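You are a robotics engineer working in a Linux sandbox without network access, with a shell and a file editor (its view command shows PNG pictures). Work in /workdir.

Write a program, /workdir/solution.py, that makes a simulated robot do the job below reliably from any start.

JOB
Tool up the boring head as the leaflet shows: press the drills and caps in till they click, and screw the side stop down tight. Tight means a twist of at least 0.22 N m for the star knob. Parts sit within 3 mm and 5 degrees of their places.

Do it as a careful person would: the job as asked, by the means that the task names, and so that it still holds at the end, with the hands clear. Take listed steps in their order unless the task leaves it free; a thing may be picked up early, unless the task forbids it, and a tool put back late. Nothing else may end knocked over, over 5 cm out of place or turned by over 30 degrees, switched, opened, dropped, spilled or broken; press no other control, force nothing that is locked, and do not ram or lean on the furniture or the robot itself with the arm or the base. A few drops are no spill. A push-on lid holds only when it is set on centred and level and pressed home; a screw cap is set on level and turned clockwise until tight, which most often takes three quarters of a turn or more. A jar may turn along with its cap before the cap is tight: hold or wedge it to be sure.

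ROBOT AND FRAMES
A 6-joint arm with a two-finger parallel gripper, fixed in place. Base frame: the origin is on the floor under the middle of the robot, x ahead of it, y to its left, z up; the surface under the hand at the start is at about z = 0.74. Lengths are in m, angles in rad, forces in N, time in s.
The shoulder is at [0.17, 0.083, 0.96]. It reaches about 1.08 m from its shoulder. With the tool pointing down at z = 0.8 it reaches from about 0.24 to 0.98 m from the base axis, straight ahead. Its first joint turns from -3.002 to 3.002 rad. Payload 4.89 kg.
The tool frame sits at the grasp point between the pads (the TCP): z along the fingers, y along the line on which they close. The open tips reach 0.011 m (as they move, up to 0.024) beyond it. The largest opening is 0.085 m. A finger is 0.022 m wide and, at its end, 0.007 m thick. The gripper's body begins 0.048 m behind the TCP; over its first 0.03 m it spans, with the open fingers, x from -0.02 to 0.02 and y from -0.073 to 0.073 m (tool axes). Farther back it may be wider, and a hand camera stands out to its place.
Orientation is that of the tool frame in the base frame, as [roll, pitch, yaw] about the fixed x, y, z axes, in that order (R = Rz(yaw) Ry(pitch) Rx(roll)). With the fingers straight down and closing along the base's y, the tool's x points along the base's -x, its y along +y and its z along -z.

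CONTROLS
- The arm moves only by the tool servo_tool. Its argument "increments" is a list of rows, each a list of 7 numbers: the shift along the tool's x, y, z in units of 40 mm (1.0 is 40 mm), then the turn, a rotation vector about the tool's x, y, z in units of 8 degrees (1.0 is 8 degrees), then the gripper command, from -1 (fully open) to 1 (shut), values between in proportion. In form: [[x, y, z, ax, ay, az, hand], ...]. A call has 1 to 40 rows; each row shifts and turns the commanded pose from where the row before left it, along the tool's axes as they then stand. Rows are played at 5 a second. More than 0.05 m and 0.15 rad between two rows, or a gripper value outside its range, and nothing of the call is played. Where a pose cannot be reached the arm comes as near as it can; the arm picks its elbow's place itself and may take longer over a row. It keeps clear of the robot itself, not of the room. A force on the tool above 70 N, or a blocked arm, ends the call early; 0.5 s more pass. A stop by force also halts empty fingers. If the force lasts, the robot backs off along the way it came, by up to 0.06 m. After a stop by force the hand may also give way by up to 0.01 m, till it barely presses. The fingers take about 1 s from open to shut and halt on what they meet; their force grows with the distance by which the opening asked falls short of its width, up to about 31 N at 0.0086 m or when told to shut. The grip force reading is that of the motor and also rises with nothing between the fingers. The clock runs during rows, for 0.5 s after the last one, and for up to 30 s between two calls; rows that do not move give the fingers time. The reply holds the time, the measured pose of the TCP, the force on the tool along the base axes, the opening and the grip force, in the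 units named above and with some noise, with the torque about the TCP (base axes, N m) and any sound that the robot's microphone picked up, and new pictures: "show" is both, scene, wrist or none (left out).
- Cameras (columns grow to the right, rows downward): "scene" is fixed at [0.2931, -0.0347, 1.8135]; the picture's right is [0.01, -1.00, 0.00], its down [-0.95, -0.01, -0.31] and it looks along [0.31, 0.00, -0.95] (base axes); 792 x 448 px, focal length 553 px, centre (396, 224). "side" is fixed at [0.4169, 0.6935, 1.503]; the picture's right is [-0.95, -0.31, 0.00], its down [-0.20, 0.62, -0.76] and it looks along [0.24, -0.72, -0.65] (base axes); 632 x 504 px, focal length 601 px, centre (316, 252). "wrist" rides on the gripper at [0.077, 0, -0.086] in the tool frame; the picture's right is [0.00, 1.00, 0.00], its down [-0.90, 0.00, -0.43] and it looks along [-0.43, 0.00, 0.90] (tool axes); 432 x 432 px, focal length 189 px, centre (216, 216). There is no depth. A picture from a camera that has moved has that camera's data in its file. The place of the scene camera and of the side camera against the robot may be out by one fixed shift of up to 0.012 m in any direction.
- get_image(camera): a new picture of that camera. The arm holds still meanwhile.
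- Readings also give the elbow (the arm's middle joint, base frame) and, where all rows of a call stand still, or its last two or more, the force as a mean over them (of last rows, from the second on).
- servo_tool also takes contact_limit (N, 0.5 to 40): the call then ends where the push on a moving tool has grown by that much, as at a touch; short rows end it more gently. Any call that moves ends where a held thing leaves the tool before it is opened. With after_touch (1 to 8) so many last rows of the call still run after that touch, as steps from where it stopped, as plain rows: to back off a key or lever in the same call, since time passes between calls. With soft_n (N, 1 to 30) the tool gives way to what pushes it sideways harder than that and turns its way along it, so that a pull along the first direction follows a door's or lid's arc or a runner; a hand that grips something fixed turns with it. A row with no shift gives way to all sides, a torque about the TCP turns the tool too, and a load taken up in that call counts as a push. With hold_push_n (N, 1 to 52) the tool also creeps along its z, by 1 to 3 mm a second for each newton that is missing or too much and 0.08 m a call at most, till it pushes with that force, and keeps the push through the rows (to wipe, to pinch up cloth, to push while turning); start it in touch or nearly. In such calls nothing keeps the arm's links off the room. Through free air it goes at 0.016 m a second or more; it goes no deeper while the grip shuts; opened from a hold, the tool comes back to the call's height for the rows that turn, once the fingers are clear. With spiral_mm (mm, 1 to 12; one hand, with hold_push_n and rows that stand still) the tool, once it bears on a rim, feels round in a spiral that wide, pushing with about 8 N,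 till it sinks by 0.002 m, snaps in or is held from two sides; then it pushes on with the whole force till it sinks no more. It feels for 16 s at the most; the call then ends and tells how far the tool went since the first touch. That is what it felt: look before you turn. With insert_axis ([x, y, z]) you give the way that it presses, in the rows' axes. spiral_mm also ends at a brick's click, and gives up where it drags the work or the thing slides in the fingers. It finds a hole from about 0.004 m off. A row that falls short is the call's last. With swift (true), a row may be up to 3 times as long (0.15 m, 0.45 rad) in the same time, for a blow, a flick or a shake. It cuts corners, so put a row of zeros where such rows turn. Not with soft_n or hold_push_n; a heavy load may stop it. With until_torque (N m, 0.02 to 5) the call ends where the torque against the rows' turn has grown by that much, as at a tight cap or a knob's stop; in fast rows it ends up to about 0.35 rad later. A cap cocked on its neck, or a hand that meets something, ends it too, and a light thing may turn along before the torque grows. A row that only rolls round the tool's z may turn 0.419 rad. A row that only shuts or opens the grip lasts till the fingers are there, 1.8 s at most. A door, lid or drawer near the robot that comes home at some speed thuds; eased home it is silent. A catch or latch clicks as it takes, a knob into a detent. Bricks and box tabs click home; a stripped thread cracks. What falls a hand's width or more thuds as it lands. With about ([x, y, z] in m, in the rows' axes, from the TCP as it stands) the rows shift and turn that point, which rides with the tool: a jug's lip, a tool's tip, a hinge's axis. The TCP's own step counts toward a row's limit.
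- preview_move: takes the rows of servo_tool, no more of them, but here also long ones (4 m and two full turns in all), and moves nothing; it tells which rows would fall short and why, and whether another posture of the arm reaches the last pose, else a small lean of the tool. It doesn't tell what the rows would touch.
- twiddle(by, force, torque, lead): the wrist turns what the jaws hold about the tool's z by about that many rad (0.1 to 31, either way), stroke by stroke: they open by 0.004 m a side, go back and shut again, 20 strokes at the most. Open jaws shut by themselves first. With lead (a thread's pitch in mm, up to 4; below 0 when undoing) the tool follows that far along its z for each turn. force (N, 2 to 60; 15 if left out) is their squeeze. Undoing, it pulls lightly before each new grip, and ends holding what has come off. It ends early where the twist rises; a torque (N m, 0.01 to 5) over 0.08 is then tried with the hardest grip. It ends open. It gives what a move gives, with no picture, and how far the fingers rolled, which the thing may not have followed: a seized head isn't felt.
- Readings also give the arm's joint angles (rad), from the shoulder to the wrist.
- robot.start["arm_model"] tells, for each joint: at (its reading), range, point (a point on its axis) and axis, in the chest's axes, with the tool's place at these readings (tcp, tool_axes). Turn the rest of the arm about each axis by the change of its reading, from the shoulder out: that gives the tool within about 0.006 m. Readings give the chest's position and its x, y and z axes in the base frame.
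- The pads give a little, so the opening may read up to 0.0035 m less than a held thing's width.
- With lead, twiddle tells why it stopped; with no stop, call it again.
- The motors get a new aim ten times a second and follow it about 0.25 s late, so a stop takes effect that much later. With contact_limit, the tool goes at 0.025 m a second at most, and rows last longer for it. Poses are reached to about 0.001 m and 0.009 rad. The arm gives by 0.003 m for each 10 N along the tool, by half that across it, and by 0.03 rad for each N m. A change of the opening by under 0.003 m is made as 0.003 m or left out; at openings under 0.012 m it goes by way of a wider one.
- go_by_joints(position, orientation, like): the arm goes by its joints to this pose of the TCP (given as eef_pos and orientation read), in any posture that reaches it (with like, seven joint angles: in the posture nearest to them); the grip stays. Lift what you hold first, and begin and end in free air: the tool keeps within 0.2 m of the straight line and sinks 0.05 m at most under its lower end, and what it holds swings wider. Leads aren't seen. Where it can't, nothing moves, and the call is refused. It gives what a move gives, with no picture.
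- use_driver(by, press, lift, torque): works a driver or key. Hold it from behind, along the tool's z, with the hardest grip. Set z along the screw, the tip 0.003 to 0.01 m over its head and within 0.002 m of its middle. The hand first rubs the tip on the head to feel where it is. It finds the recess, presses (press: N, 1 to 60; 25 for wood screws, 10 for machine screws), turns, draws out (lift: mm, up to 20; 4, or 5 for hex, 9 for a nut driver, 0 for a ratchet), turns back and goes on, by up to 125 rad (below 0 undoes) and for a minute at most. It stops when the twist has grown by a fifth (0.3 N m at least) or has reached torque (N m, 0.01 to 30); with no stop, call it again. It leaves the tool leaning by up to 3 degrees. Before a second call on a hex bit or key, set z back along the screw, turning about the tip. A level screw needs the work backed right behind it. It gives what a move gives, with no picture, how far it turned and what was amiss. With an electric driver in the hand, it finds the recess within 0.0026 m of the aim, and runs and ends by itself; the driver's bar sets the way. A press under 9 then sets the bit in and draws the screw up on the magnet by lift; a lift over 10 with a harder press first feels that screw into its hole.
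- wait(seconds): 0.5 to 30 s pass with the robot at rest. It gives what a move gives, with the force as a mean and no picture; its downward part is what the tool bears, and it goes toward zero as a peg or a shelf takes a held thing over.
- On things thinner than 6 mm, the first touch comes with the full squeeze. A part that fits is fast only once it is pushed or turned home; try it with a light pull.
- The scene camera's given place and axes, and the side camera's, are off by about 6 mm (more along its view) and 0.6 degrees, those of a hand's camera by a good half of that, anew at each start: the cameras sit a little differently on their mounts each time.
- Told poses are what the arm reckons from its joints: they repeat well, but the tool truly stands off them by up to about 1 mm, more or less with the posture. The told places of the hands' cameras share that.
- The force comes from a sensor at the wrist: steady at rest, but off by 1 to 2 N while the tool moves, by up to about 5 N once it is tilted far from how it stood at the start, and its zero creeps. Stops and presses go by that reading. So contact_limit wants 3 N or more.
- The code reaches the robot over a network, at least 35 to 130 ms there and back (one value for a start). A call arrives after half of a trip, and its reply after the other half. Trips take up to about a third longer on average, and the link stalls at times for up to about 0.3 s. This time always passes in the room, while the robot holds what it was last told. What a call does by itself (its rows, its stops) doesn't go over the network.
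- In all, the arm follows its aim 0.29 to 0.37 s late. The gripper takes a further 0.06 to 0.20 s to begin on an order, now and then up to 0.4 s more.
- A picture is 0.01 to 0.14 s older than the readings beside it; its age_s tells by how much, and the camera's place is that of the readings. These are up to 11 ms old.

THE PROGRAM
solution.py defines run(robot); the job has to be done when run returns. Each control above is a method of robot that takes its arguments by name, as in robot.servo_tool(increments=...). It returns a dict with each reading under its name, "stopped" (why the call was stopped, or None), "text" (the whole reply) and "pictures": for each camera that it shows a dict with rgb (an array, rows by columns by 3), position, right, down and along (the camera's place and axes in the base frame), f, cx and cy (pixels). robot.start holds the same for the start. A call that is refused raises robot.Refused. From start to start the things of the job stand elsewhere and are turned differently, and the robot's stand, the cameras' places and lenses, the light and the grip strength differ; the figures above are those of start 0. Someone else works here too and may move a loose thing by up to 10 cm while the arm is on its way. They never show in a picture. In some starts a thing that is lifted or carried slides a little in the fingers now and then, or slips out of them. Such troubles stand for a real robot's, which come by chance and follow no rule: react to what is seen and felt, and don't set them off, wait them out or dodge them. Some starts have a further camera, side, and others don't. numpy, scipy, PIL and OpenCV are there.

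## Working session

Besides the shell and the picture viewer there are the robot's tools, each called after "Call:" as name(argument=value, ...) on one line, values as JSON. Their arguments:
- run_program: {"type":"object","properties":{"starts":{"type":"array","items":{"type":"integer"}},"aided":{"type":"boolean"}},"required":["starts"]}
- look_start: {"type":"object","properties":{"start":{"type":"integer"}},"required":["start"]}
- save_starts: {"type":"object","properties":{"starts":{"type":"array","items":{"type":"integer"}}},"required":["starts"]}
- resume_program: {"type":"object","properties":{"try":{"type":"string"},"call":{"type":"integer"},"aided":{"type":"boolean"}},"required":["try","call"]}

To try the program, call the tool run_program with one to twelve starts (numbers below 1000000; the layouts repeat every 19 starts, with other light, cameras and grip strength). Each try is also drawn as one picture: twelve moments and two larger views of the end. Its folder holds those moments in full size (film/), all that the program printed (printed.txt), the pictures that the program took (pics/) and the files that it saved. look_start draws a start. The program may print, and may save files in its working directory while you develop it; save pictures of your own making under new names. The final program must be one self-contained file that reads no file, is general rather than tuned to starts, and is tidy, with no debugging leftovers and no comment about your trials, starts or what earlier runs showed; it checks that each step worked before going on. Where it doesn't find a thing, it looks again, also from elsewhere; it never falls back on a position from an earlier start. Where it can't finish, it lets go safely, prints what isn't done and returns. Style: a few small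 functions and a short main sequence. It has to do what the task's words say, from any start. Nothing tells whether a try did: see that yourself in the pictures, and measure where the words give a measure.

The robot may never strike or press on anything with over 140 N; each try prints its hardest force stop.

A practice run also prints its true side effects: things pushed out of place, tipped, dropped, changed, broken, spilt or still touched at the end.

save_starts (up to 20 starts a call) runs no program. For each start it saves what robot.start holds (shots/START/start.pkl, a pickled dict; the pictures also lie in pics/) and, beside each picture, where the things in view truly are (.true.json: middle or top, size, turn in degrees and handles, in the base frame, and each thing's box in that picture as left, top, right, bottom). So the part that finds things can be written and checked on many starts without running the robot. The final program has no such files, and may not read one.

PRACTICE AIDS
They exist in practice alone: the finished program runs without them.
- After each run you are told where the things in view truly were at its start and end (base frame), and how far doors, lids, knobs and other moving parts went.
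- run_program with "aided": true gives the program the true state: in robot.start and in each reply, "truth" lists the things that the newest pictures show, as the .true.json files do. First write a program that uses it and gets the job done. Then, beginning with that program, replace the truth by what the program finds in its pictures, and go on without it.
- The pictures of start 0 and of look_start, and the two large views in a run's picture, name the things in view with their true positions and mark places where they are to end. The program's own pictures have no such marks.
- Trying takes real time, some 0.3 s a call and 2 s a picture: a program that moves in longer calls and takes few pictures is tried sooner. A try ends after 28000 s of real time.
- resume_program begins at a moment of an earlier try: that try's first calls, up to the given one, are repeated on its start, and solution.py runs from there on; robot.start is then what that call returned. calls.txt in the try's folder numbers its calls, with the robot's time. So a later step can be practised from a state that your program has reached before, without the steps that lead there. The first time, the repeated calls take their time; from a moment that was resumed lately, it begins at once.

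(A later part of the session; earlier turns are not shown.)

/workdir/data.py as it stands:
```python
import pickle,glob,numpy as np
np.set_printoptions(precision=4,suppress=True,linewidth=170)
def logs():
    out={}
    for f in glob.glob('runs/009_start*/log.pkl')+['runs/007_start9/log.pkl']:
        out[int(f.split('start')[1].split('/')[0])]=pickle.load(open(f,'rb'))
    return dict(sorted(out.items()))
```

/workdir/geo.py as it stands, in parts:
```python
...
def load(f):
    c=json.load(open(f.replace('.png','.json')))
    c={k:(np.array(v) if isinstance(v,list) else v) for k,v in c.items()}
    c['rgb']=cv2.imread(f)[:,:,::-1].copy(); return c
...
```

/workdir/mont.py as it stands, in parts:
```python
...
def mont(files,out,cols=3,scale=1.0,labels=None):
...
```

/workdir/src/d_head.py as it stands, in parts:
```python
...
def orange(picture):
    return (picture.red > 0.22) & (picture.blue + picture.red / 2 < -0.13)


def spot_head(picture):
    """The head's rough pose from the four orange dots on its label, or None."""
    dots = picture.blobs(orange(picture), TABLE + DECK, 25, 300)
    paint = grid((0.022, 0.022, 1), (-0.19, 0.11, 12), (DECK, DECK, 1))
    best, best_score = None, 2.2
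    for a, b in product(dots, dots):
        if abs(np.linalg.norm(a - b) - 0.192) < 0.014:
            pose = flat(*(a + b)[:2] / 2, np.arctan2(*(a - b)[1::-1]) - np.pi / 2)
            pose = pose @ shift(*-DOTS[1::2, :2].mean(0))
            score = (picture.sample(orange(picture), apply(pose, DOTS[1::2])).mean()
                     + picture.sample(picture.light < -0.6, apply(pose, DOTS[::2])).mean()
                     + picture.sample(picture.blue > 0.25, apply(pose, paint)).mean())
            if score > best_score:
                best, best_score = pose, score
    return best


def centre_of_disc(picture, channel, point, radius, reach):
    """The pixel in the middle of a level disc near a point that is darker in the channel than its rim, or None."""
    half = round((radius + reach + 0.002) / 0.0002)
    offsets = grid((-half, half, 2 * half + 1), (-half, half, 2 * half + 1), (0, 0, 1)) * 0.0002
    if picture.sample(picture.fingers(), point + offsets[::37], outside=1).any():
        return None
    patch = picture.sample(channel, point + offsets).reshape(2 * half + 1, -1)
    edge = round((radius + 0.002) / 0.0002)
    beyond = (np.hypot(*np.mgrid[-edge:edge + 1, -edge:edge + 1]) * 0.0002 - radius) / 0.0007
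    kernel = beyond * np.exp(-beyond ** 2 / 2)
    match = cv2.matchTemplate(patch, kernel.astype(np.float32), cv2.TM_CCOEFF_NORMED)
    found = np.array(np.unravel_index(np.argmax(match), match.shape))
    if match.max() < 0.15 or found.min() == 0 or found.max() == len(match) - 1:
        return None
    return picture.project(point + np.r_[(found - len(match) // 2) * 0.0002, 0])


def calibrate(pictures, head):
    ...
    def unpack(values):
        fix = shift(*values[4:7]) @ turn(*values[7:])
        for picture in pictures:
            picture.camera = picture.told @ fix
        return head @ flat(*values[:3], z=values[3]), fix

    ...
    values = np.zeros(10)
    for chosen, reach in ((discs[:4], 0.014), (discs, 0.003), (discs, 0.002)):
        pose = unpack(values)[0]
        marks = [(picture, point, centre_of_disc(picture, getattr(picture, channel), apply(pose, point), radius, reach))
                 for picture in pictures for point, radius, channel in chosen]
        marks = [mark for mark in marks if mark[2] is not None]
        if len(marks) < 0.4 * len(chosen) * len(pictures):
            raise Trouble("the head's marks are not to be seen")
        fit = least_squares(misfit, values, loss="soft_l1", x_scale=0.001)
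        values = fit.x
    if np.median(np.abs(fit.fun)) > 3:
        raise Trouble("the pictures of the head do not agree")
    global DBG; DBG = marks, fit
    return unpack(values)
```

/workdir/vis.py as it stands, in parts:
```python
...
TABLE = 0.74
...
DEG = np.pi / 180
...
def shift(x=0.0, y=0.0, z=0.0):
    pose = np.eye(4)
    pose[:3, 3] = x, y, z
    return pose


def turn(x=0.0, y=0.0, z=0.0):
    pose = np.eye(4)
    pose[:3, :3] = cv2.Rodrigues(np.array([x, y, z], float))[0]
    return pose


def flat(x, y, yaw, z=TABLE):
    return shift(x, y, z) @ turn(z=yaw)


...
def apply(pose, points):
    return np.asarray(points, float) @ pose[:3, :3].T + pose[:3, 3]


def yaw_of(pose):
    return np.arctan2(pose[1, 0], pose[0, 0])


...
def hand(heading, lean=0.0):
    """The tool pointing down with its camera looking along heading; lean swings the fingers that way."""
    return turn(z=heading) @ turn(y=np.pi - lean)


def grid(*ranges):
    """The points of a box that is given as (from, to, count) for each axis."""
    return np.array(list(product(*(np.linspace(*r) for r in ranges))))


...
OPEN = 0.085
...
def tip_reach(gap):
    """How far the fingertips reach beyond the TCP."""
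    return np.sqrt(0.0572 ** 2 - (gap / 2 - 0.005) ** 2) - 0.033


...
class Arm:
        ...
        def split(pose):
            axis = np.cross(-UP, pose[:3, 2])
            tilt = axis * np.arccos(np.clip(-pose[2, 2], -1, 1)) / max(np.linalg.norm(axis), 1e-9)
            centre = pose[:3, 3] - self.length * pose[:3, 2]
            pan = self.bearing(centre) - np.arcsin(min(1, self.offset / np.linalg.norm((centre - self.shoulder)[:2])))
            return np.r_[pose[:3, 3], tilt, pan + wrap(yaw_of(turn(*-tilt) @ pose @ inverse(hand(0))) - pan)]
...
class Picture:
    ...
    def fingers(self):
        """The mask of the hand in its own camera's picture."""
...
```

View /workdir/v/a.png

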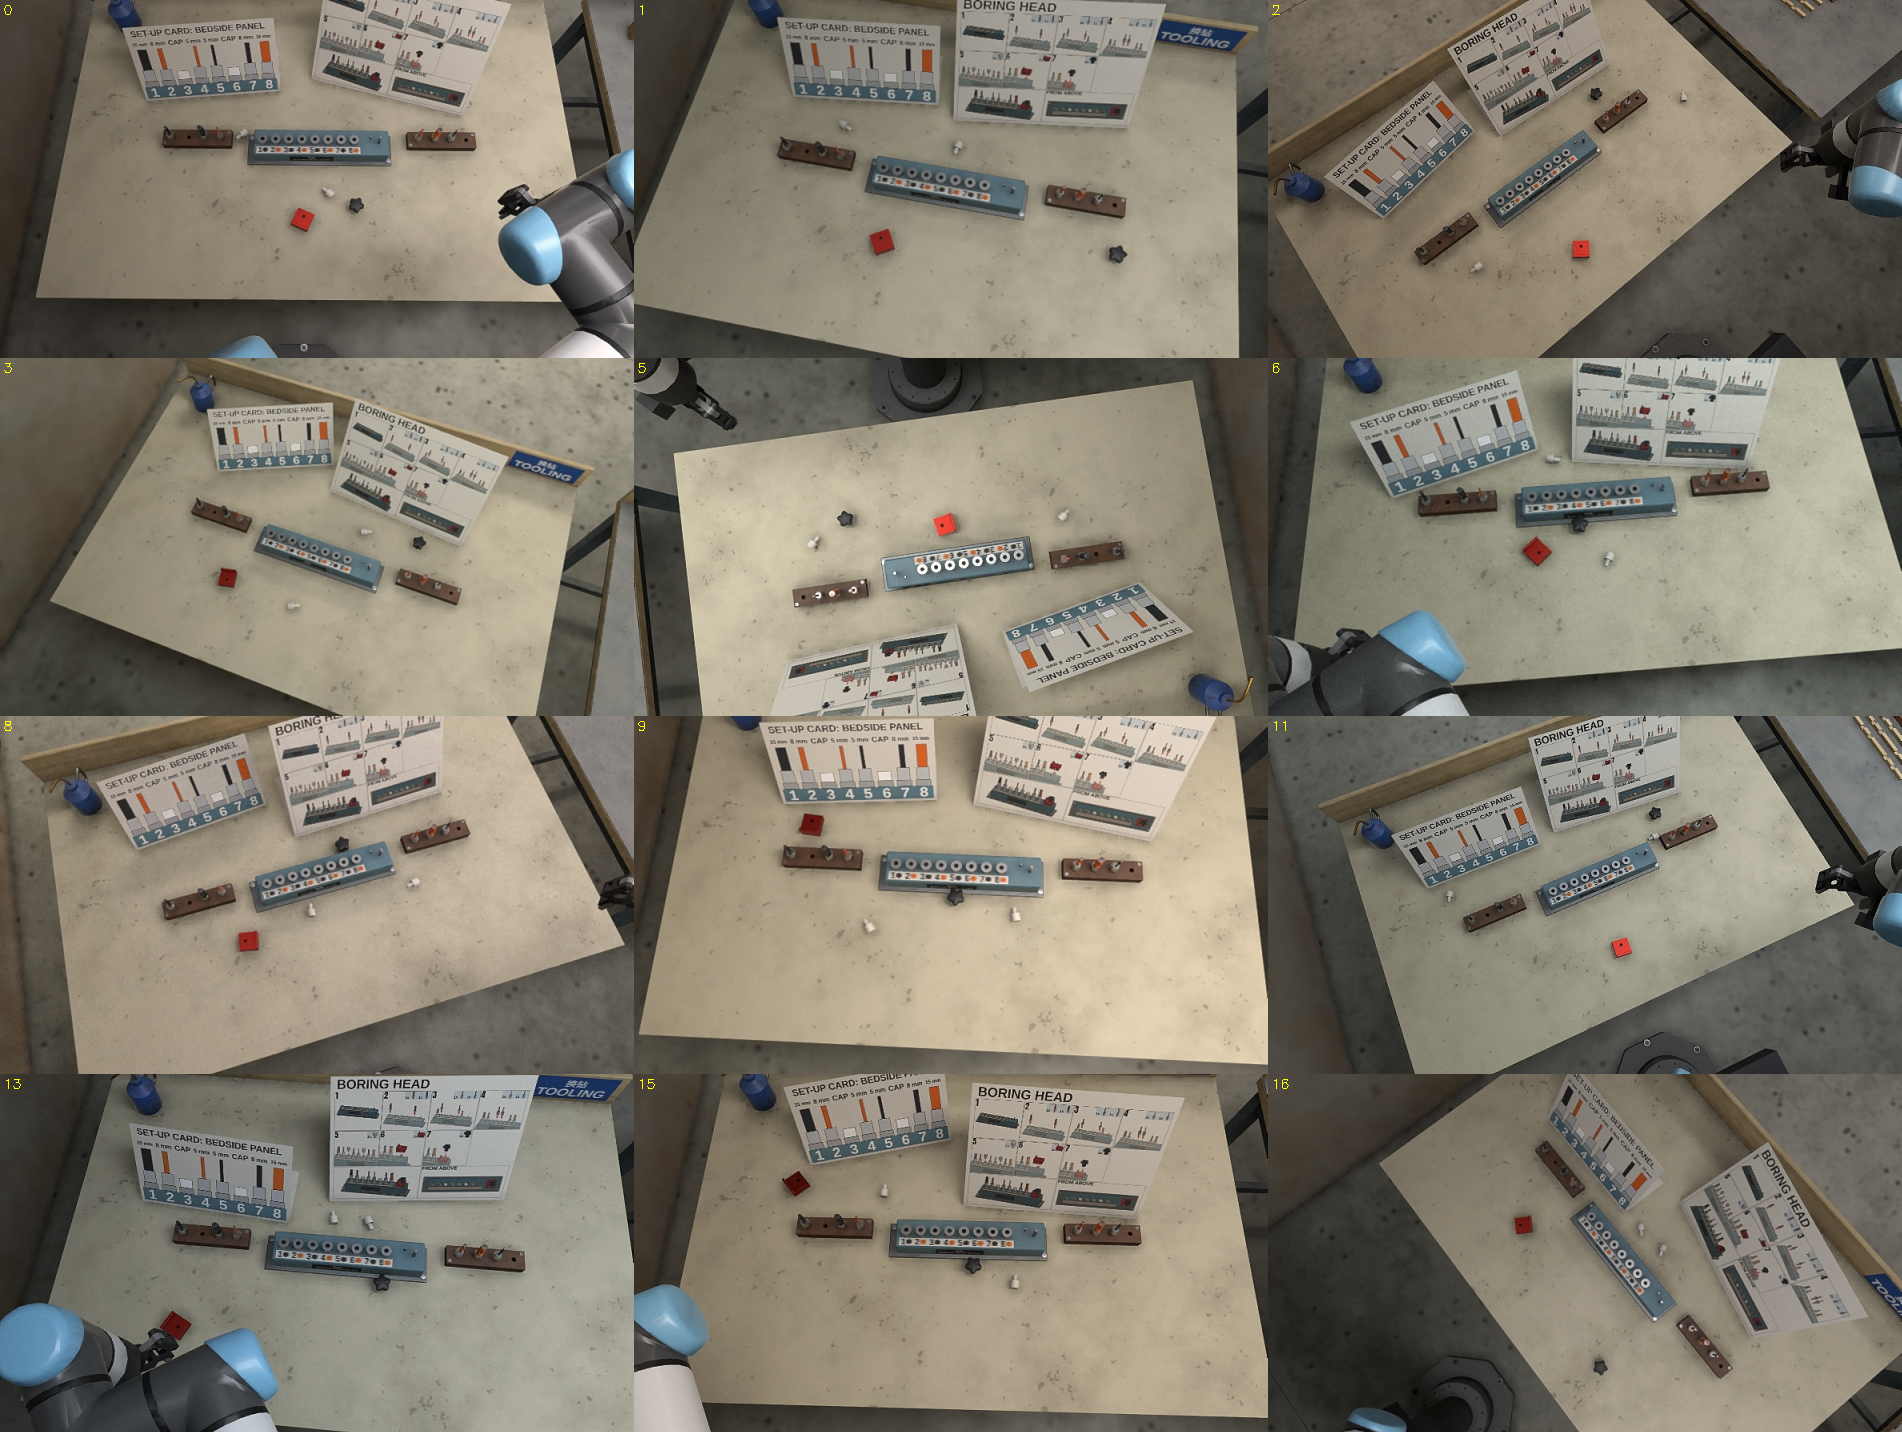

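```bash
cd /workdir && cat > src/c_pic.py <<'EOF'


# ---------------------------------------------------------------- cameras and pictures

class Camera:
    def __init__(self, pose, f, shape, centre):
        self.pose, self.f, self.shape, self.centre = pose, f, shape, centre

    def project(self, points):
        seen = (np.asarray(points) - self.pose[:3, 3]) @ self.pose[:3, :3]
        return self.centre + self.f * seen[..., :2] / np.maximum(seen[..., 2:], 0.01)

    def ground(self, pixels, height):
        """Where the rays through these pixels meet a level plane."""
        pixels = (np.asarray(pixels, float) - self.centre) / self.f
        rays = np.concatenate([pixels, np.ones_like(pixels[..., :1])], -1) @ self.pose[:3, :3].T
        return self.pose[:3, 3] + rays * (height - self.pose[2, 3]) / np.minimum(rays[..., 2:], -0.01)

    def scale(self, points):
        """Pixels to the metre at these points."""
        return self.f / np.maximum((np.asarray(points) - self.pose[:3, 3]) @ self.pose[:3, 2], 0.01)

    def sample(self, channel, points, outside=0.0):
        pixels = np.moveaxis(self.project(points)[..., ::-1], -1, 0)
        return ndimage.map_coordinates(channel.astype(np.float32), pixels, order=1, cval=outside)

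    def cover(self, pieces):
        """The mask of convex pieces, each given by its corner points."""
        mask = np.zeros(self.shape, np.uint8)
        for points in pieces:
            pixels = np.clip(self.project(points), -3000, 3000)
            cv2.fillConvexPoly(mask, cv2.convexHull(np.round(pixels * 16).astype(np.int32)), 1, shift=4)
        return mask

    def window(self, points, margin, size=160):
        """A camera that shows just these points and a margin, and the map from its pixels to this one's."""
        pixels, rim = self.project(points), margin * self.scale(np.mean(points, 0))
        low, high = pixels.min(0) - rim, pixels.max(0) + rim
        zoom = size / np.sqrt(np.prod(high - low))
        shape = tuple(np.ceil((high - low) * zoom).astype(int)[::-1])
        return (Camera(self.pose, self.f * zoom, shape, (self.centre - low) * zoom),
                np.array([[1 / zoom, 0, low[0]], [0, 1 / zoom, low[1]]]))


class Picture(Camera):
    """Its channels blue, red and light are logs relative to the bench top."""

    def __init__(self, shot, fix=np.eye(4), hand_pieces=()):
        self.told = shift(*shot["position"])
        self.told[:3, :3] = Rotation.from_matrix(np.array([shot["right"], shot["down"], shot["along"]]).T).as_matrix()
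        rgb = cv2.GaussianBlur(np.asarray(shot["rgb"], np.float32), (0, 0), 0.7)
        super().__init__(self.told @ fix, shot["f"], rgb.shape[:2], np.array([shot["cx"], shot["cy"]]) - 0.5)
        self.fingers = self.cover(hand_pieces)
        r, g, b = np.moveaxis(np.log(rgb + 6), -1, 0)
        blue, red, light = b - (r + g) / 2, r - g, (r + g + b) / 3
        lit = light > np.percentile(light, 85) - 0.6
        counts, edges = np.histogram(blue[lit], 200, (-0.7, 0.3))
        counts = ndimage.gaussian_filter1d(counts.astype(float), 3)
        peaks = (counts >= ndimage.maximum_filter1d(counts, 7)) & (counts > 0.3 * counts.max())
        bench = lit & (np.abs(blue - edges[np.argmax(peaks)]) < 0.03)
        self.blue, self.red, self.light = (c - np.median(c[bench]) for c in (blue, red, light))
        for _ in range(2):
            bench = ((np.abs(self.blue) < 0.035) & (np.abs(self.red) < 0.05) & (self.light > -1.0)).astype(np.float32)
            self.blue -= cv2.GaussianBlur(self.blue * bench, (0, 0), 14) / (cv2.GaussianBlur(bench, (0, 0), 14) + 0.02)
        bench = np.where(bench > 0, self.light, -3).astype(np.float32)
        reach = 2 * round(0.015 * self.scale(self.ground(self.centre, TABLE))) + 1
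        self.shade = self.light - cv2.blur(cv2.dilate(bench, np.ones((reach, reach))), (reach, reach)).clip(-1, 1)

    def evidence(self, paint):
        """For each pixel, from -1 to 1, whether it shows this paint."""
        yellow = -self.blue - self.red / 2
        tests = {
            "red": lambda: [(self.red - 0.5) / 0.25, (0.25 - yellow) / 0.15],
            "orange": lambda: [(self.red - 0.22) / 0.12, (yellow - 0.13) / 0.1],
            "brown": lambda: [(self.red - 0.1) / 0.06, (0.7 - self.red) / 0.1, (-0.45 - self.shade) / 0.2],
            "black": lambda: [(-0.75 - self.shade) / 0.3, (0.15 - self.red) / 0.1],
            "white": lambda: [(self.blue - 0.035) / 0.03, (0.25 - self.blue) / 0.05, (self.shade + 0.8) / 0.2],
            "paper": lambda: [np.maximum((self.blue - 0.035) / 0.03, (-0.8 - self.light) / 0.3)]}
        return np.min(tests[paint](), 0).clip(-1, 1).astype(np.float32)

    def blobs(self, mask, height, least, most):
        """The places, at that height, of the patches of a mask whose area in square mm lies between two bounds."""
        _, _, stats, centres = cv2.connectedComponentsWithStats(mask.astype(np.uint8))
        places = self.ground(centres[1:], height)
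        areas = stats[1:, 4] * (1000 / self.scale(places)) ** 2
        return places[(areas > least) & (areas < most)]


def hand_pieces(tool, gap):
    """Convex pieces that hold what the hand's camera sees of the hand."""
    tip, inner = tip_reach(gap), gap / 2
    pad = grid((-0.012, 0.012, 2), (inner - 0.001, inner + 0.015, 2), (tip - 0.045, tip + 0.002, 2))
    links = np.vstack([grid((-0.02, 0.02, 2), (inner - 0.001, inner + 0.036, 2), (tip - 0.05, tip - 0.05, 1)),
                       grid((-0.014, 0.014, 2), (inner - 0.001, inner + 0.03, 2), (tip - 0.04, tip - 0.04, 1)),
                       grid((-0.022, 0.022, 2), (0, 0.08, 2), (-0.085, -0.085, 1))])
    palm = grid((-0.022, 0.022, 2), (-0.045, 0.045, 2), (-0.085, -0.046, 2))
    return [apply(tool, points) for points in (pad, links, pad * [1, -1, 1], links * [1, -1, 1], palm)]
EOF
cat > src/d_things.py <<'EOF'


# ---------------------------------------------------------------- the things
# A shape is a list of convex pieces. Its origin is the middle of its foot, as it stands when fitted.
# The head's lies under the middle of its row of chucks: x to the back, y towards chuck 1.

def cylinder(radius, low, high, x=0.0, y=0.0):
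    return np.array([[x + radius * np.cos(a), y + radius * np.sin(a), z]
                     for z in (low, high) for a in np.arange(16) * np.pi / 8])


def box(xs, ys, zs):
    return grid((*xs, 2), (*ys, 2), (*zs, 2))


def tent(depth, width, height):
    levels = np.linspace(0, 1, 9)
    return [np.vstack([grid((-depth / 2 * (1 - f), depth / 2 * (1 - f), 2), (-width / 2, width / 2, 2),
                            (height * f, height * f, 1)) for f in pair]) for pair in zip(levels, levels[1:])]


def drill(size):
    return [cylinder(0.005, 0, SHANK), cylinder(0.0095, SHANK, 0.039), cylinder(size / 2, 0.039, 0.078)]


SHANK, DECK, CHUCK_TOP, RACK_TOP = 0.015, 0.058, 0.076, 0.022
BORES = np.array([[0, 0.112 - 0.032 * i, CHUCK_TOP] for i in range(8)])
DOTS = BORES + [-0.0215, -0.0058, DECK - CHUCK_TOP]
STUD = np.array([0, -0.174, DECK])
SLOTS = np.array([[0, 0.042 * i - 0.063, RACK_TOP] for i in range(4)])

HEAD = ([box((-0.042, 0.042), (-0.212, 0.157), (0, 0.006)), box((-0.033, 0.033), (-0.2, 0.135), (0, DECK)),
         cylinder(0.004, DECK, 0.091, *STUD[:2]), cylinder(0.003, DECK, 0.067, 0.0125, -0.154)]
        + [cylinder(0.012, DECK, CHUCK_TOP, *bore[:2]) for bore in BORES])
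RACK = [box((-0.0225, 0.0225), (-0.0875, 0.0875), (0, RACK_TOP))]
CAP = [cylinder(0.005, 0, SHANK), cylinder(0.01, SHANK, 0.032)]
STOP = [box((-0.022, 0.022), (-0.0175, 0.0285), (0, 0.018)), box((-0.022, 0.022), (0.0225, 0.0285), (0, 0.028))]
KNOB = ([cylinder(0.009, 0, 0.02), cylinder(0.013, 0.02, 0.032)]
        + [cylinder(0.006, 0.02, 0.032, 0.0135 * np.cos(a), 0.0135 * np.sin(a)) for a in np.arange(5) * 72 * DEG])


class Thing:
    def __init__(self, name, shape, paint=None, pose=None, rests=(np.eye(4),), fold=1):
        """rests: the ways in which it can lie on the bench; fold: how often it repeats in a turn when upright."""
        self.name, self.shape, self.paint, self.pose, self.rests, self.fold = name, shape, paint, pose, rests, fold

    def pieces(self, pose=None):
        return [apply(self.pose if pose is None else pose, piece) for piece in self.shape]

    def middle(self, pose=None):
        return np.vstack(self.pieces(pose)).mean(0)

    def blocks(self):
        rows = []
        for piece in self.pieces():
            outline = cv2.convexHull(np.float32(piece[:, :2] * 1000))
            (x, y), (long, wide), angle = cv2.minAreaRect(outline)
            rounding = min(long, wide) if cv2.contourArea(outline) < 0.82 * long * wide else 0
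            rows.append([x / 1000, y / 1000, angle * DEG, (long - rounding) / 2000, (wide - rounding) / 2000,
                         rounding / 2000, piece[:, 2].max()])
        return rows


def lying(shape, tilt):
    """How a shape rests on the bench when it is turned over by this pose."""
    points = apply(tilt, np.vstack(shape))
    return shift(*-points[:, :2].mean(0), -points[:, 2].min()) @ tilt


# ---------------------------------------------------------------- finding things in pictures

def masked(picture, paint, others):
    """The evidence for a paint; it is nil where the hand or other things are seen."""
    hidden = picture.cover([piece for other in others for piece in other.pieces()])
    return picture.evidence(paint) * (1 - (cv2.dilate(hidden, np.ones((3, 3))) | picture.fingers))


def likeness(thing, pose, views, margin):
    """A function that rates poses near this one: 1 if the paint just fills the outline in all views."""
    windows = []
    for picture, evidence in views:
        camera, affine = picture.window(np.vstack(thing.pieces(pose)), margin)
        patch = cv2.warpAffine(evidence, affine, camera.shape[::-1], flags=cv2.INTER_LINEAR | cv2.WARP_INVERSE_MAP)
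        rim = max(0.003, 2.5 / picture.scale(thing.middle(pose))) * camera.scale(thing.middle(pose))
        windows.append((camera, patch, cv2.getStructuringElement(cv2.MORPH_ELLIPSE, (2 * round(rim) + 1,) * 2)))

    def rate(pose):
        total, weight, pieces = 0.0, 0.2, thing.pieces(pose)
        for camera, patch, disc in windows:
            inside = camera.cover(pieces)
            for sign, mask in ((1, inside), (-1, cv2.dilate(inside, disc) - inside)):
                total += sign * cv2.mean(patch, mask)[0]
                weight += 0.2 + 0.8 * cv2.mean(np.abs(patch), mask)[0]
        return total / (weight - 0.2)
    return rate


def moved(thing, pose, x, y, yaw):
    middle = thing.middle(pose)
    return shift(x, y) @ shift(*middle) @ turn(z=yaw) @ shift(*-middle) @ pose


def fit(thing, pose, views, step, turns=1):
    """Slides and turns a thing to where it best fits the views. Returns how well it fits, and the pose."""
    radius = np.ptp(np.vstack(thing.shape), axis=0).max() / 2
    rate = likeness(thing, pose, views, 3 * step + (0.5 * radius if turns > 1 else 0.004))
    finest = 0.15 / max(picture.scale(thing.middle(pose)) for picture, _ in views)

    def climb(pose, step, last):
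        best = rate(pose)
        while step >= last:
            tries = [moved(thing, pose, *move * [step, step, step / radius]) for move in np.vstack([np.eye(3), -np.eye(3)])]
            scores = [rate(one) for one in tries]
            if max(scores) > best:
                best, pose = max(scores), tries[np.argmax(scores)]
            else:
                step /= 2
        return best, pose
    starts = [climb(moved(thing, pose, 0, 0, 2 * np.pi * k / turns / thing.fold), step, step / 2) for k in range(turns)]
    return climb(max(starts, key=lambda start: start[0])[1], step / 2, finest)


def search(thing, pictures, others, within):
    """The places where a thing may lie on the bench, best first: (how well it fits, pose)."""
    views = [(picture, masked(picture, thing.paint, others)) for picture in pictures]
    size = np.sort(np.ptp(np.vstack(thing.shape), axis=0))
    area, found = size[1] * size[2] * 1e6, []
    for place in views[0][0].blobs(views[0][1] > 0.2, TABLE + size[0] / 2, 0.12 * area, 4 * area):
        if within(place):
            found += [fit(thing, flat(*place[:2], 0) @ rest, views, size[2] / 10, turns=max(8 // thing.fold, 2))
                      for rest in thing.rests]
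    return sorted(found, key=lambda one: -one[0])
EOF
git mv 2>/dev/null; mv src/d_head.py src/e_head.py
python - <<'EOF'
s=open('/workdir/src/e_head.py').read()
a=s.index('def spot_head')
s="\n\n"+s[a:]
s=s.replace('dots = picture.blobs(orange(picture), TABLE + DECK, 25, 300)','orange = picture.evidence("orange") > 0\n    dots = picture.blobs(orange, TABLE + DECK, 25, 300)')
s=s.replace('picture.sample(orange(picture), apply','picture.sample(orange, apply').replace('picture.fingers()','picture.fingers').replace('picture.camera = ','picture.pose = ').replace('    global DBG; DBG = marks, fit\n','')
s=s.replace('fit = least_squares','result = least_squares').replace('fit.x','result.x').replace('fit.fun','result.fun')
open('/workdir/src/e_head.py','w').write(s)
EOF
cat src/[a-z]_*.py > vis.py
cat > t_find.py <<'EOF'
from vis import *
import data, mont, pickle, time, sys
L=data.logs(); CAL=pickle.load(open('cal.pkl','rb'))
def truth_others(H,T):
    o=[Thing('head',HEAD,pose=H)]
    for y in (0.286,-0.344): o.append(Thing('rack',RACK,pose=H@shift(0.025,y-0.001)))
    for t in T:
        if 'drill' in t['name']: o.append(Thing(t['name'],drill({'thin':.005,'medium':.008,'thick':.015}[t['name'].split()[0]]),pose=shift(*t['centre'][:2],0.747)))
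        if t['name'] in('leaflet','set-up card'): o.append(Thing(t['name'],tent(t['size'][1]+.01,t['size'][0]+.01,t['size'][2]),pose=flat(*t['centre'][:2],(t['yaw']+90)*DEG)))
    return o
K={'blanking cap':Thing('cap',CAP,'white',rests=[lying(CAP,turn(y=np.pi/2))]),'side stop':Thing('stop',STOP,'red'),'star knob':Thing('knob',KNOB,'black',fold=5)}
def draw(p,shot,th,pose,z=5,half=0.035):
    cam,aff=p.window(np.array([th.middle(pose)]),half,220)
    im=cv2.warpAffine(shot['rgb'][:,:,::-1].copy(),aff,(220,220),flags=cv2.INTER_CUBIC|cv2.WARP_INVERSE_MAP)
    ev=cv2.warpAffine(p.evidence(th.paint),aff,(220,220),flags=cv2.INTER_LINEAR|cv2.WARP_INVERSE_MAP)
    ev=cv2.cvtColor(((ev+1)*127).astype(np.uint8),cv2.COLOR_GRAY2BGR)
    c,_=cv2.findContours(cam.cover(th.pieces(pose)),cv2.RETR_LIST,cv2.CHAIN_APPROX_NONE)
    cv2.drawContours(ev,c,-1,(0,0,255),1)
    return [im,ev]
if __name__=='__main__':
  name=sys.argv[1]; th=K[name]; ims=[];lab=[]
  for s,log in L.items():
    H,fix=CAL[s]; T0=[l[3] for l in log if l[0]=='H'][0]
    for l in log:
        if l[0]!='H': T0=T0+[t for t in l[3] if t['name'] in('leaflet','set-up card') and t['name'] not in [u['name'] for u in T0]]
    others=truth_others(H,T0)
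    for k,l in enumerate([l for l in log if l[0]==name]):
        p=Picture(l[1],fix,hand_pieces(l[2],OPEN)); t0=time.time()
        F=search(th,[p],others,lambda q:np.linalg.norm(q-p.pose[:3,3])<0.35)
        tt=[t for t in l[3] if t['name']==name]
        out=[]
        for sc,pose in F[:3]:
            P=np.vstack(th.shape); c=apply(pose,(P.min(0)+P.max(0))/2)
            t=min(tt,key=lambda t:np.linalg.norm(t['centre']-c)) if tt else None
            if t is None: out.append((round(sc,2),)); continue
            yaw=np.arctan2(pose[1,2],pose[0,2]) if 'cap' in name else yaw_of(pose)
            out.append((round(sc,2),np.round((c-t['centre'])[:2]*1e3,1).tolist(),round(float((yaw/DEG-t['yaw'])%(360/th.fold)),1)))
        print(s,out,round(time.time()-t0,1))
        if F and k%2==0: ims+=draw(p,l[1],th,F[0][1]); lab+=[s,round(F[0][0],2)]
  mont.mont(ims[:48],'v/a.png',8,1.0,lab)
EOF
python t_find.py 'side stop'
```

```text
0 [(0.94, [-1.2, -0.0], 92.3)] 0.1
0 [(0.94, [-0.0, -0.4], 90.1)] 0.1
1 [(0.93, [1.1, 2.2], 90.1)] 0.1
1 [(0.96, [0.2, 1.2], 88.6)] 0.1
2 [(0.94, [-0.9, 0.2], 89.8)] 0.1
2 [(0.93, [-0.6, -0.6], 90.8)] 0.1
3 [(0.92, [1.1, -0.6], 88.6)] 0.1
3 [(0.95, [0.9, -0.7], 89.5)] 0.1
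5 [(0.89, [0.3, 0.9], 91.1)] 0.1
5 [(0.91, [-0.2, 1.1], 90.5)] 0.1
6 [(0.95, [-0.4, 1.1], 90.3)] 0.1
6 [(0.95, [-0.3, 0.3], 90.6)] 0.1
8 [(0.94, [0.6, 0.1], 89.5)] 0.1
8 [(0.95, [-0.5, -0.1], 90.5)] 0.1
9 [(0.9, [-0.0, 1.5], 178.8)] 0.1
9 [(0.88, [0.3, -0.7], 89.6)] 0.1
11 [(0.97, [9.5, 3.8], 90.2)] 0.1
11 [(0.94, [-0.3, -0.9], 90.4)] 0.1
13 [(0.94, [0.3, 0.7], 89.2)] 0.1
13 [(0.93, [2.4, 0.8], 267.6)] 0.1
15 [(0.87, [-0.4, 1.2], 87.6)] 0.1
15 [(0.91, [-1.0, 0.1], 90.3)] 0.1
16 [(0.94, [-0.7, 1.1], 90.6)] 0.1
16 [(0.95, [-0.5, -0.1], 89.5)] 0.1
17 [(0.92, [1.5, -1.1], 272.8)] 0.1
17 [(0.94, [-0.3, -1.0], 89.4)] 0.1
```

View /workdir/v/a.png

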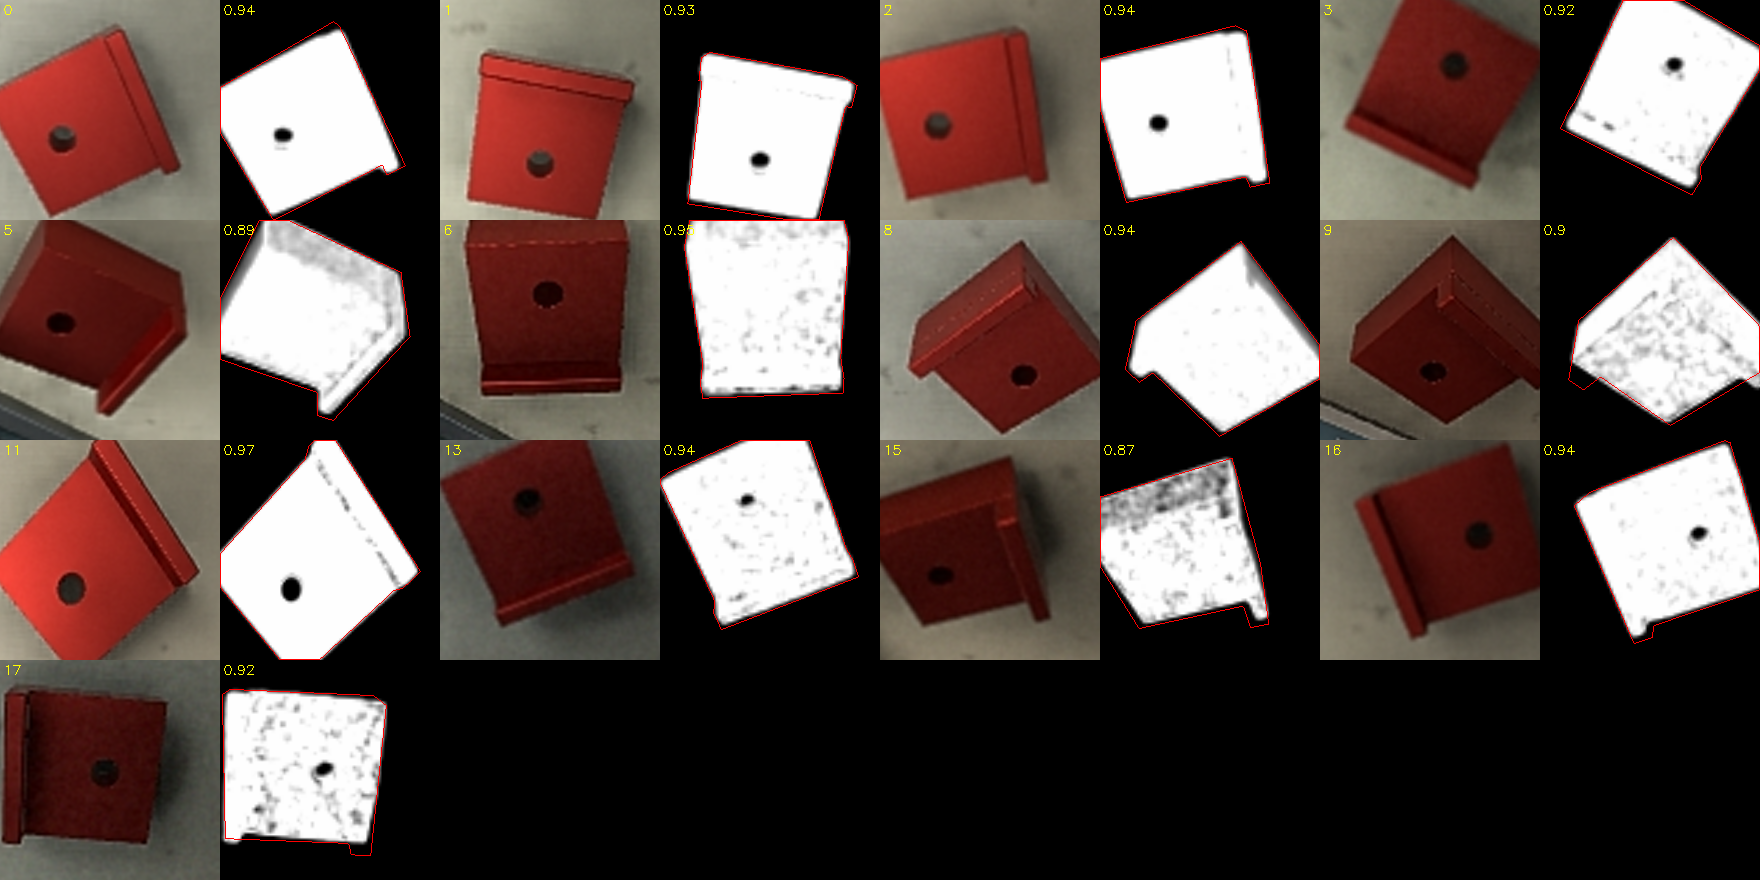

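```bash
cd /workdir && python - <<'EOF'
s=open('/workdir/src/d_things.py').read()
s=s.replace("""        return np.vstack(self.pieces(pose)).mean(0)
""","""        points = np.vstack(self.shape)
        return apply(self.pose if pose is None else pose, (points.min(0) + points.max(0)) / 2)
""")
open('/workdir/src/d_things.py','w').write(s)
EOF
cat src/[a-z]_*.py > vis.py; python t_find.py 'star knob'; cp v/a.png v/b.png;  python t_find.py 'blanking cap'
```

```text
0 [(0.8, [-0.2, -1.2], 53.9)] 0.0
0 [(0.86, [-0.3, 0.2], 52.3)] 0.0
1 [(0.81, [0.9, 1.5], 54.4)] 0.0
1 [(0.86, [-0.4, 2.8], 54.9), (0.35, [-54.6, -247.6], 67.1)] 0.1
2 [(0.87, [-0.6, -1.7], 56.5)] 0.0
2 [(0.83, [-0.8, 0.3], 55.1)] 0.0
3 [(0.76, [-0.1, 0.1], 58.3)] 0.1
3 [(0.75, [0.3, 1.1], 54.9)] 0.0
5 [(0.79, [1.5, 0.9], 53.4)] 0.0
5 [(0.87, [1.9, -0.4], 54.5)] 0.0
6 [(0.38, [0.5, 1.5], 54.0)] 0.0
6 [(0.37, [-3.7, 6.9], 12.8)] 0.0
8 [(0.83, [0.8, 1.0], 53.6)] 0.0
8 [(0.82, [0.6, 0.5], 55.0)] 0.0
9 [(0.43, [0.7, 0.5], 55.1), (0.16, [-25.8, -107.6], 13.4)] 0.1
9 [(0.31, [-3.3, 11.0], 39.2), (0.2, [-27.1, -114.5], 33.6)] 0.1
11 [(0.89, [-0.8, -0.7], 53.4)] 0.0
11 [(0.65, [-2.6, 1.5], 56.8)] 0.0
13 [(0.34, [1.9, -0.1], 55.4)] 0.0
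13 [(0.35, [-2.5, 4.4], 10.9)] 0.0
15 [(0.61, [-1.2, 0.3], 53.7)] 0.0
15 [(0.31, [-1.9, 0.7], 55.2)] 0.0
16 [(0.78, [-0.5, 0.9], 54.6), (0.39, [-155.9, 13.4], 61.8), (0.34, [-150.1, 88.5], 69.9)] 0.1
16 [(0.87, [-0.5, 0.9], 54.6)] 0.0
17 [(0.85, [1.3, 0.4], 53.7)] 0.1
17 [(0.92, [2.1, 0.7], 53.1), (0.39, [-46.6, -236.2], 38.8)] 0.1
0 [(0.93, [-0.8, 0.3], 271.7)] 0.1
0 [(0.9, [-0.7, 0.1], 268.8)] 0.1
0 [(0.8, [1.1, 1.7], 177.7), (0.55, [-33.9, -66.4], 254.7)] 0.1
0 [(0.67, [0.7, -1.7], 177.5), (0.43, [-40.2, -87.3], 355.6)] 0.1
1 [(0.91, [1.0, 0.9], 178.7)] 0.2
1 [(0.76, [2.3, -1.3], 176.4)] 0.1
1 [(0.92, [0.6, 1.8], 111.5)] 0.1
1 [(0.79, [0.6, 0.2], 108.7)] 0.1
2 [(0.95, [-0.6, -0.0], 178.7)] 0.1
2 [(0.93, [-0.8, -1.0], 178.7)] 0.1
2 [(0.94, [-1.2, 0.0], 147.9)] 0.1
2 [(0.82, [0.4, -2.3], 148.7), (0.5, [-75.1, -176.5], 205.1), (0.47, [-22.4, -172.6], 342.9)] 0.3
3 [(0.93, [1.3, -0.9], 178.1)] 0.1
3 [(0.84, [2.3, -1.7], 180.1)] 0.1
3 [(0.89, [0.6, -1.1], 189.2)] 0.1
3 [(0.69, [3.9, -9.1], 192.1)] 0.1
5 [(0.96, [-0.1, 1.2], 180.7)] 0.1
5 [(0.83, [0.6, -0.9], 179.8)] 0.1
5 [(0.95, [0.6, 0.3], 129.4)] 0.1
5 [(0.91, [0.8, -0.9], 130.1), (0.65, [-44.4, 84.8], 263.7)] 0.2
6 [(0.87, [1.1, 0.3], 175.6)] 0.1
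6 [(0.76, [3.0, -3.0], 170.5)] 0.1
6 [(0.94, [0.3, 0.2], 153.1)] 0.1
6 [(0.85, [1.5, -1.0], 153.6)] 0.1
8 [(0.91, [0.6, -0.8], 178.8), (0.63, [152.3, -128.0], 292.2)] 0.3
8 [(0.76, [0.8, -2.4], 184.4)] 0.1
8 [(0.94, [-0.3, -0.7], 161.7)] 0.1
8 [(0.69, [2.7, -2.6], 162.5), (0.69, [2.6, -2.1], 161.6)] 0.2
9 [(0.87, [0.9, 0.6], 179.8)] 0.1
9 [(0.79, [0.8, -1.6], 179.8)] 0.1
9 [(0.53, [4.3, 1.4], 169.5)] 0.1
9 [(0.59, [7.0, -1.8], 175.9)] 0.1
11 [(0.9, [1.3, 0.6], 180.9)] 0.1
11 [(0.67, [3.2, -2.7], 180.2), (0.67, [2.4, -2.1], 181.0), (0.47, [213.7, 161.9], 0.2)] 0.4
11 [(0.95, [-0.9, 0.2], 192.3)] 0.1
11 [(0.94, [-0.7, 0.4], 192.2)] 0.1
13 [(0.92, [1.5, 0.2], 179.9), (0.91, [1.4, -0.2], 146.1)] 0.2
13 [(0.83, [1.3, -1.3], 181.2), (0.81, [2.1, -1.9], 143.9)] 0.2
13 [(0.92, [1.6, 0.9], 145.4), (0.86, [2.3, 1.3], 179.3)] 0.2
13 [(0.9, [2.2, 0.5], 179.3), (0.79, [1.4, -0.1], 148.1), (0.44, [-148.0, -27.4], 16.8)] 0.3
15 [(0.79, [2.1, 4.9], 179.7)] 0.1
15 [(0.66, [5.8, 2.6], 185.7)] 0.1
15 [(0.79, [0.5, 2.6], 204.4)] 0.1
15 [(0.69, [5.1, 2.2], 207.3), (0.56, [-41.2, 103.6], 53.6)] 0.2
16 [(0.93, [-0.7, 0.9], 180.1), (0.91, [0.4, 0.7], 185.8)] 0.2
16 [(0.83, [1.1, -1.0], 183.6), (0.8, [0.6, 2.5], 83.8)] 0.2
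16 [(0.93, [-0.0, 1.3], 187.1), (0.91, [-0.7, 0.6], 90.2)] 0.2
16 [(0.94, [-0.2, 0.1], 88.8), (0.86, [-0.0, 0.2], 187.1)] 0.2
17 [(0.92, [1.9, -0.5], 91.1), (0.43, [-51.9, -90.8], 275.4)] 0.3
17 [(0.74, [2.2, -2.6], 89.0), (0.73, [2.1, -2.8], 90.5)] 0.2
17 [(0.91, [1.4, 0.1], 180.1)] 0.1
17 [(0.92, [2.2, -0.8], 178.8)] 0.1
```

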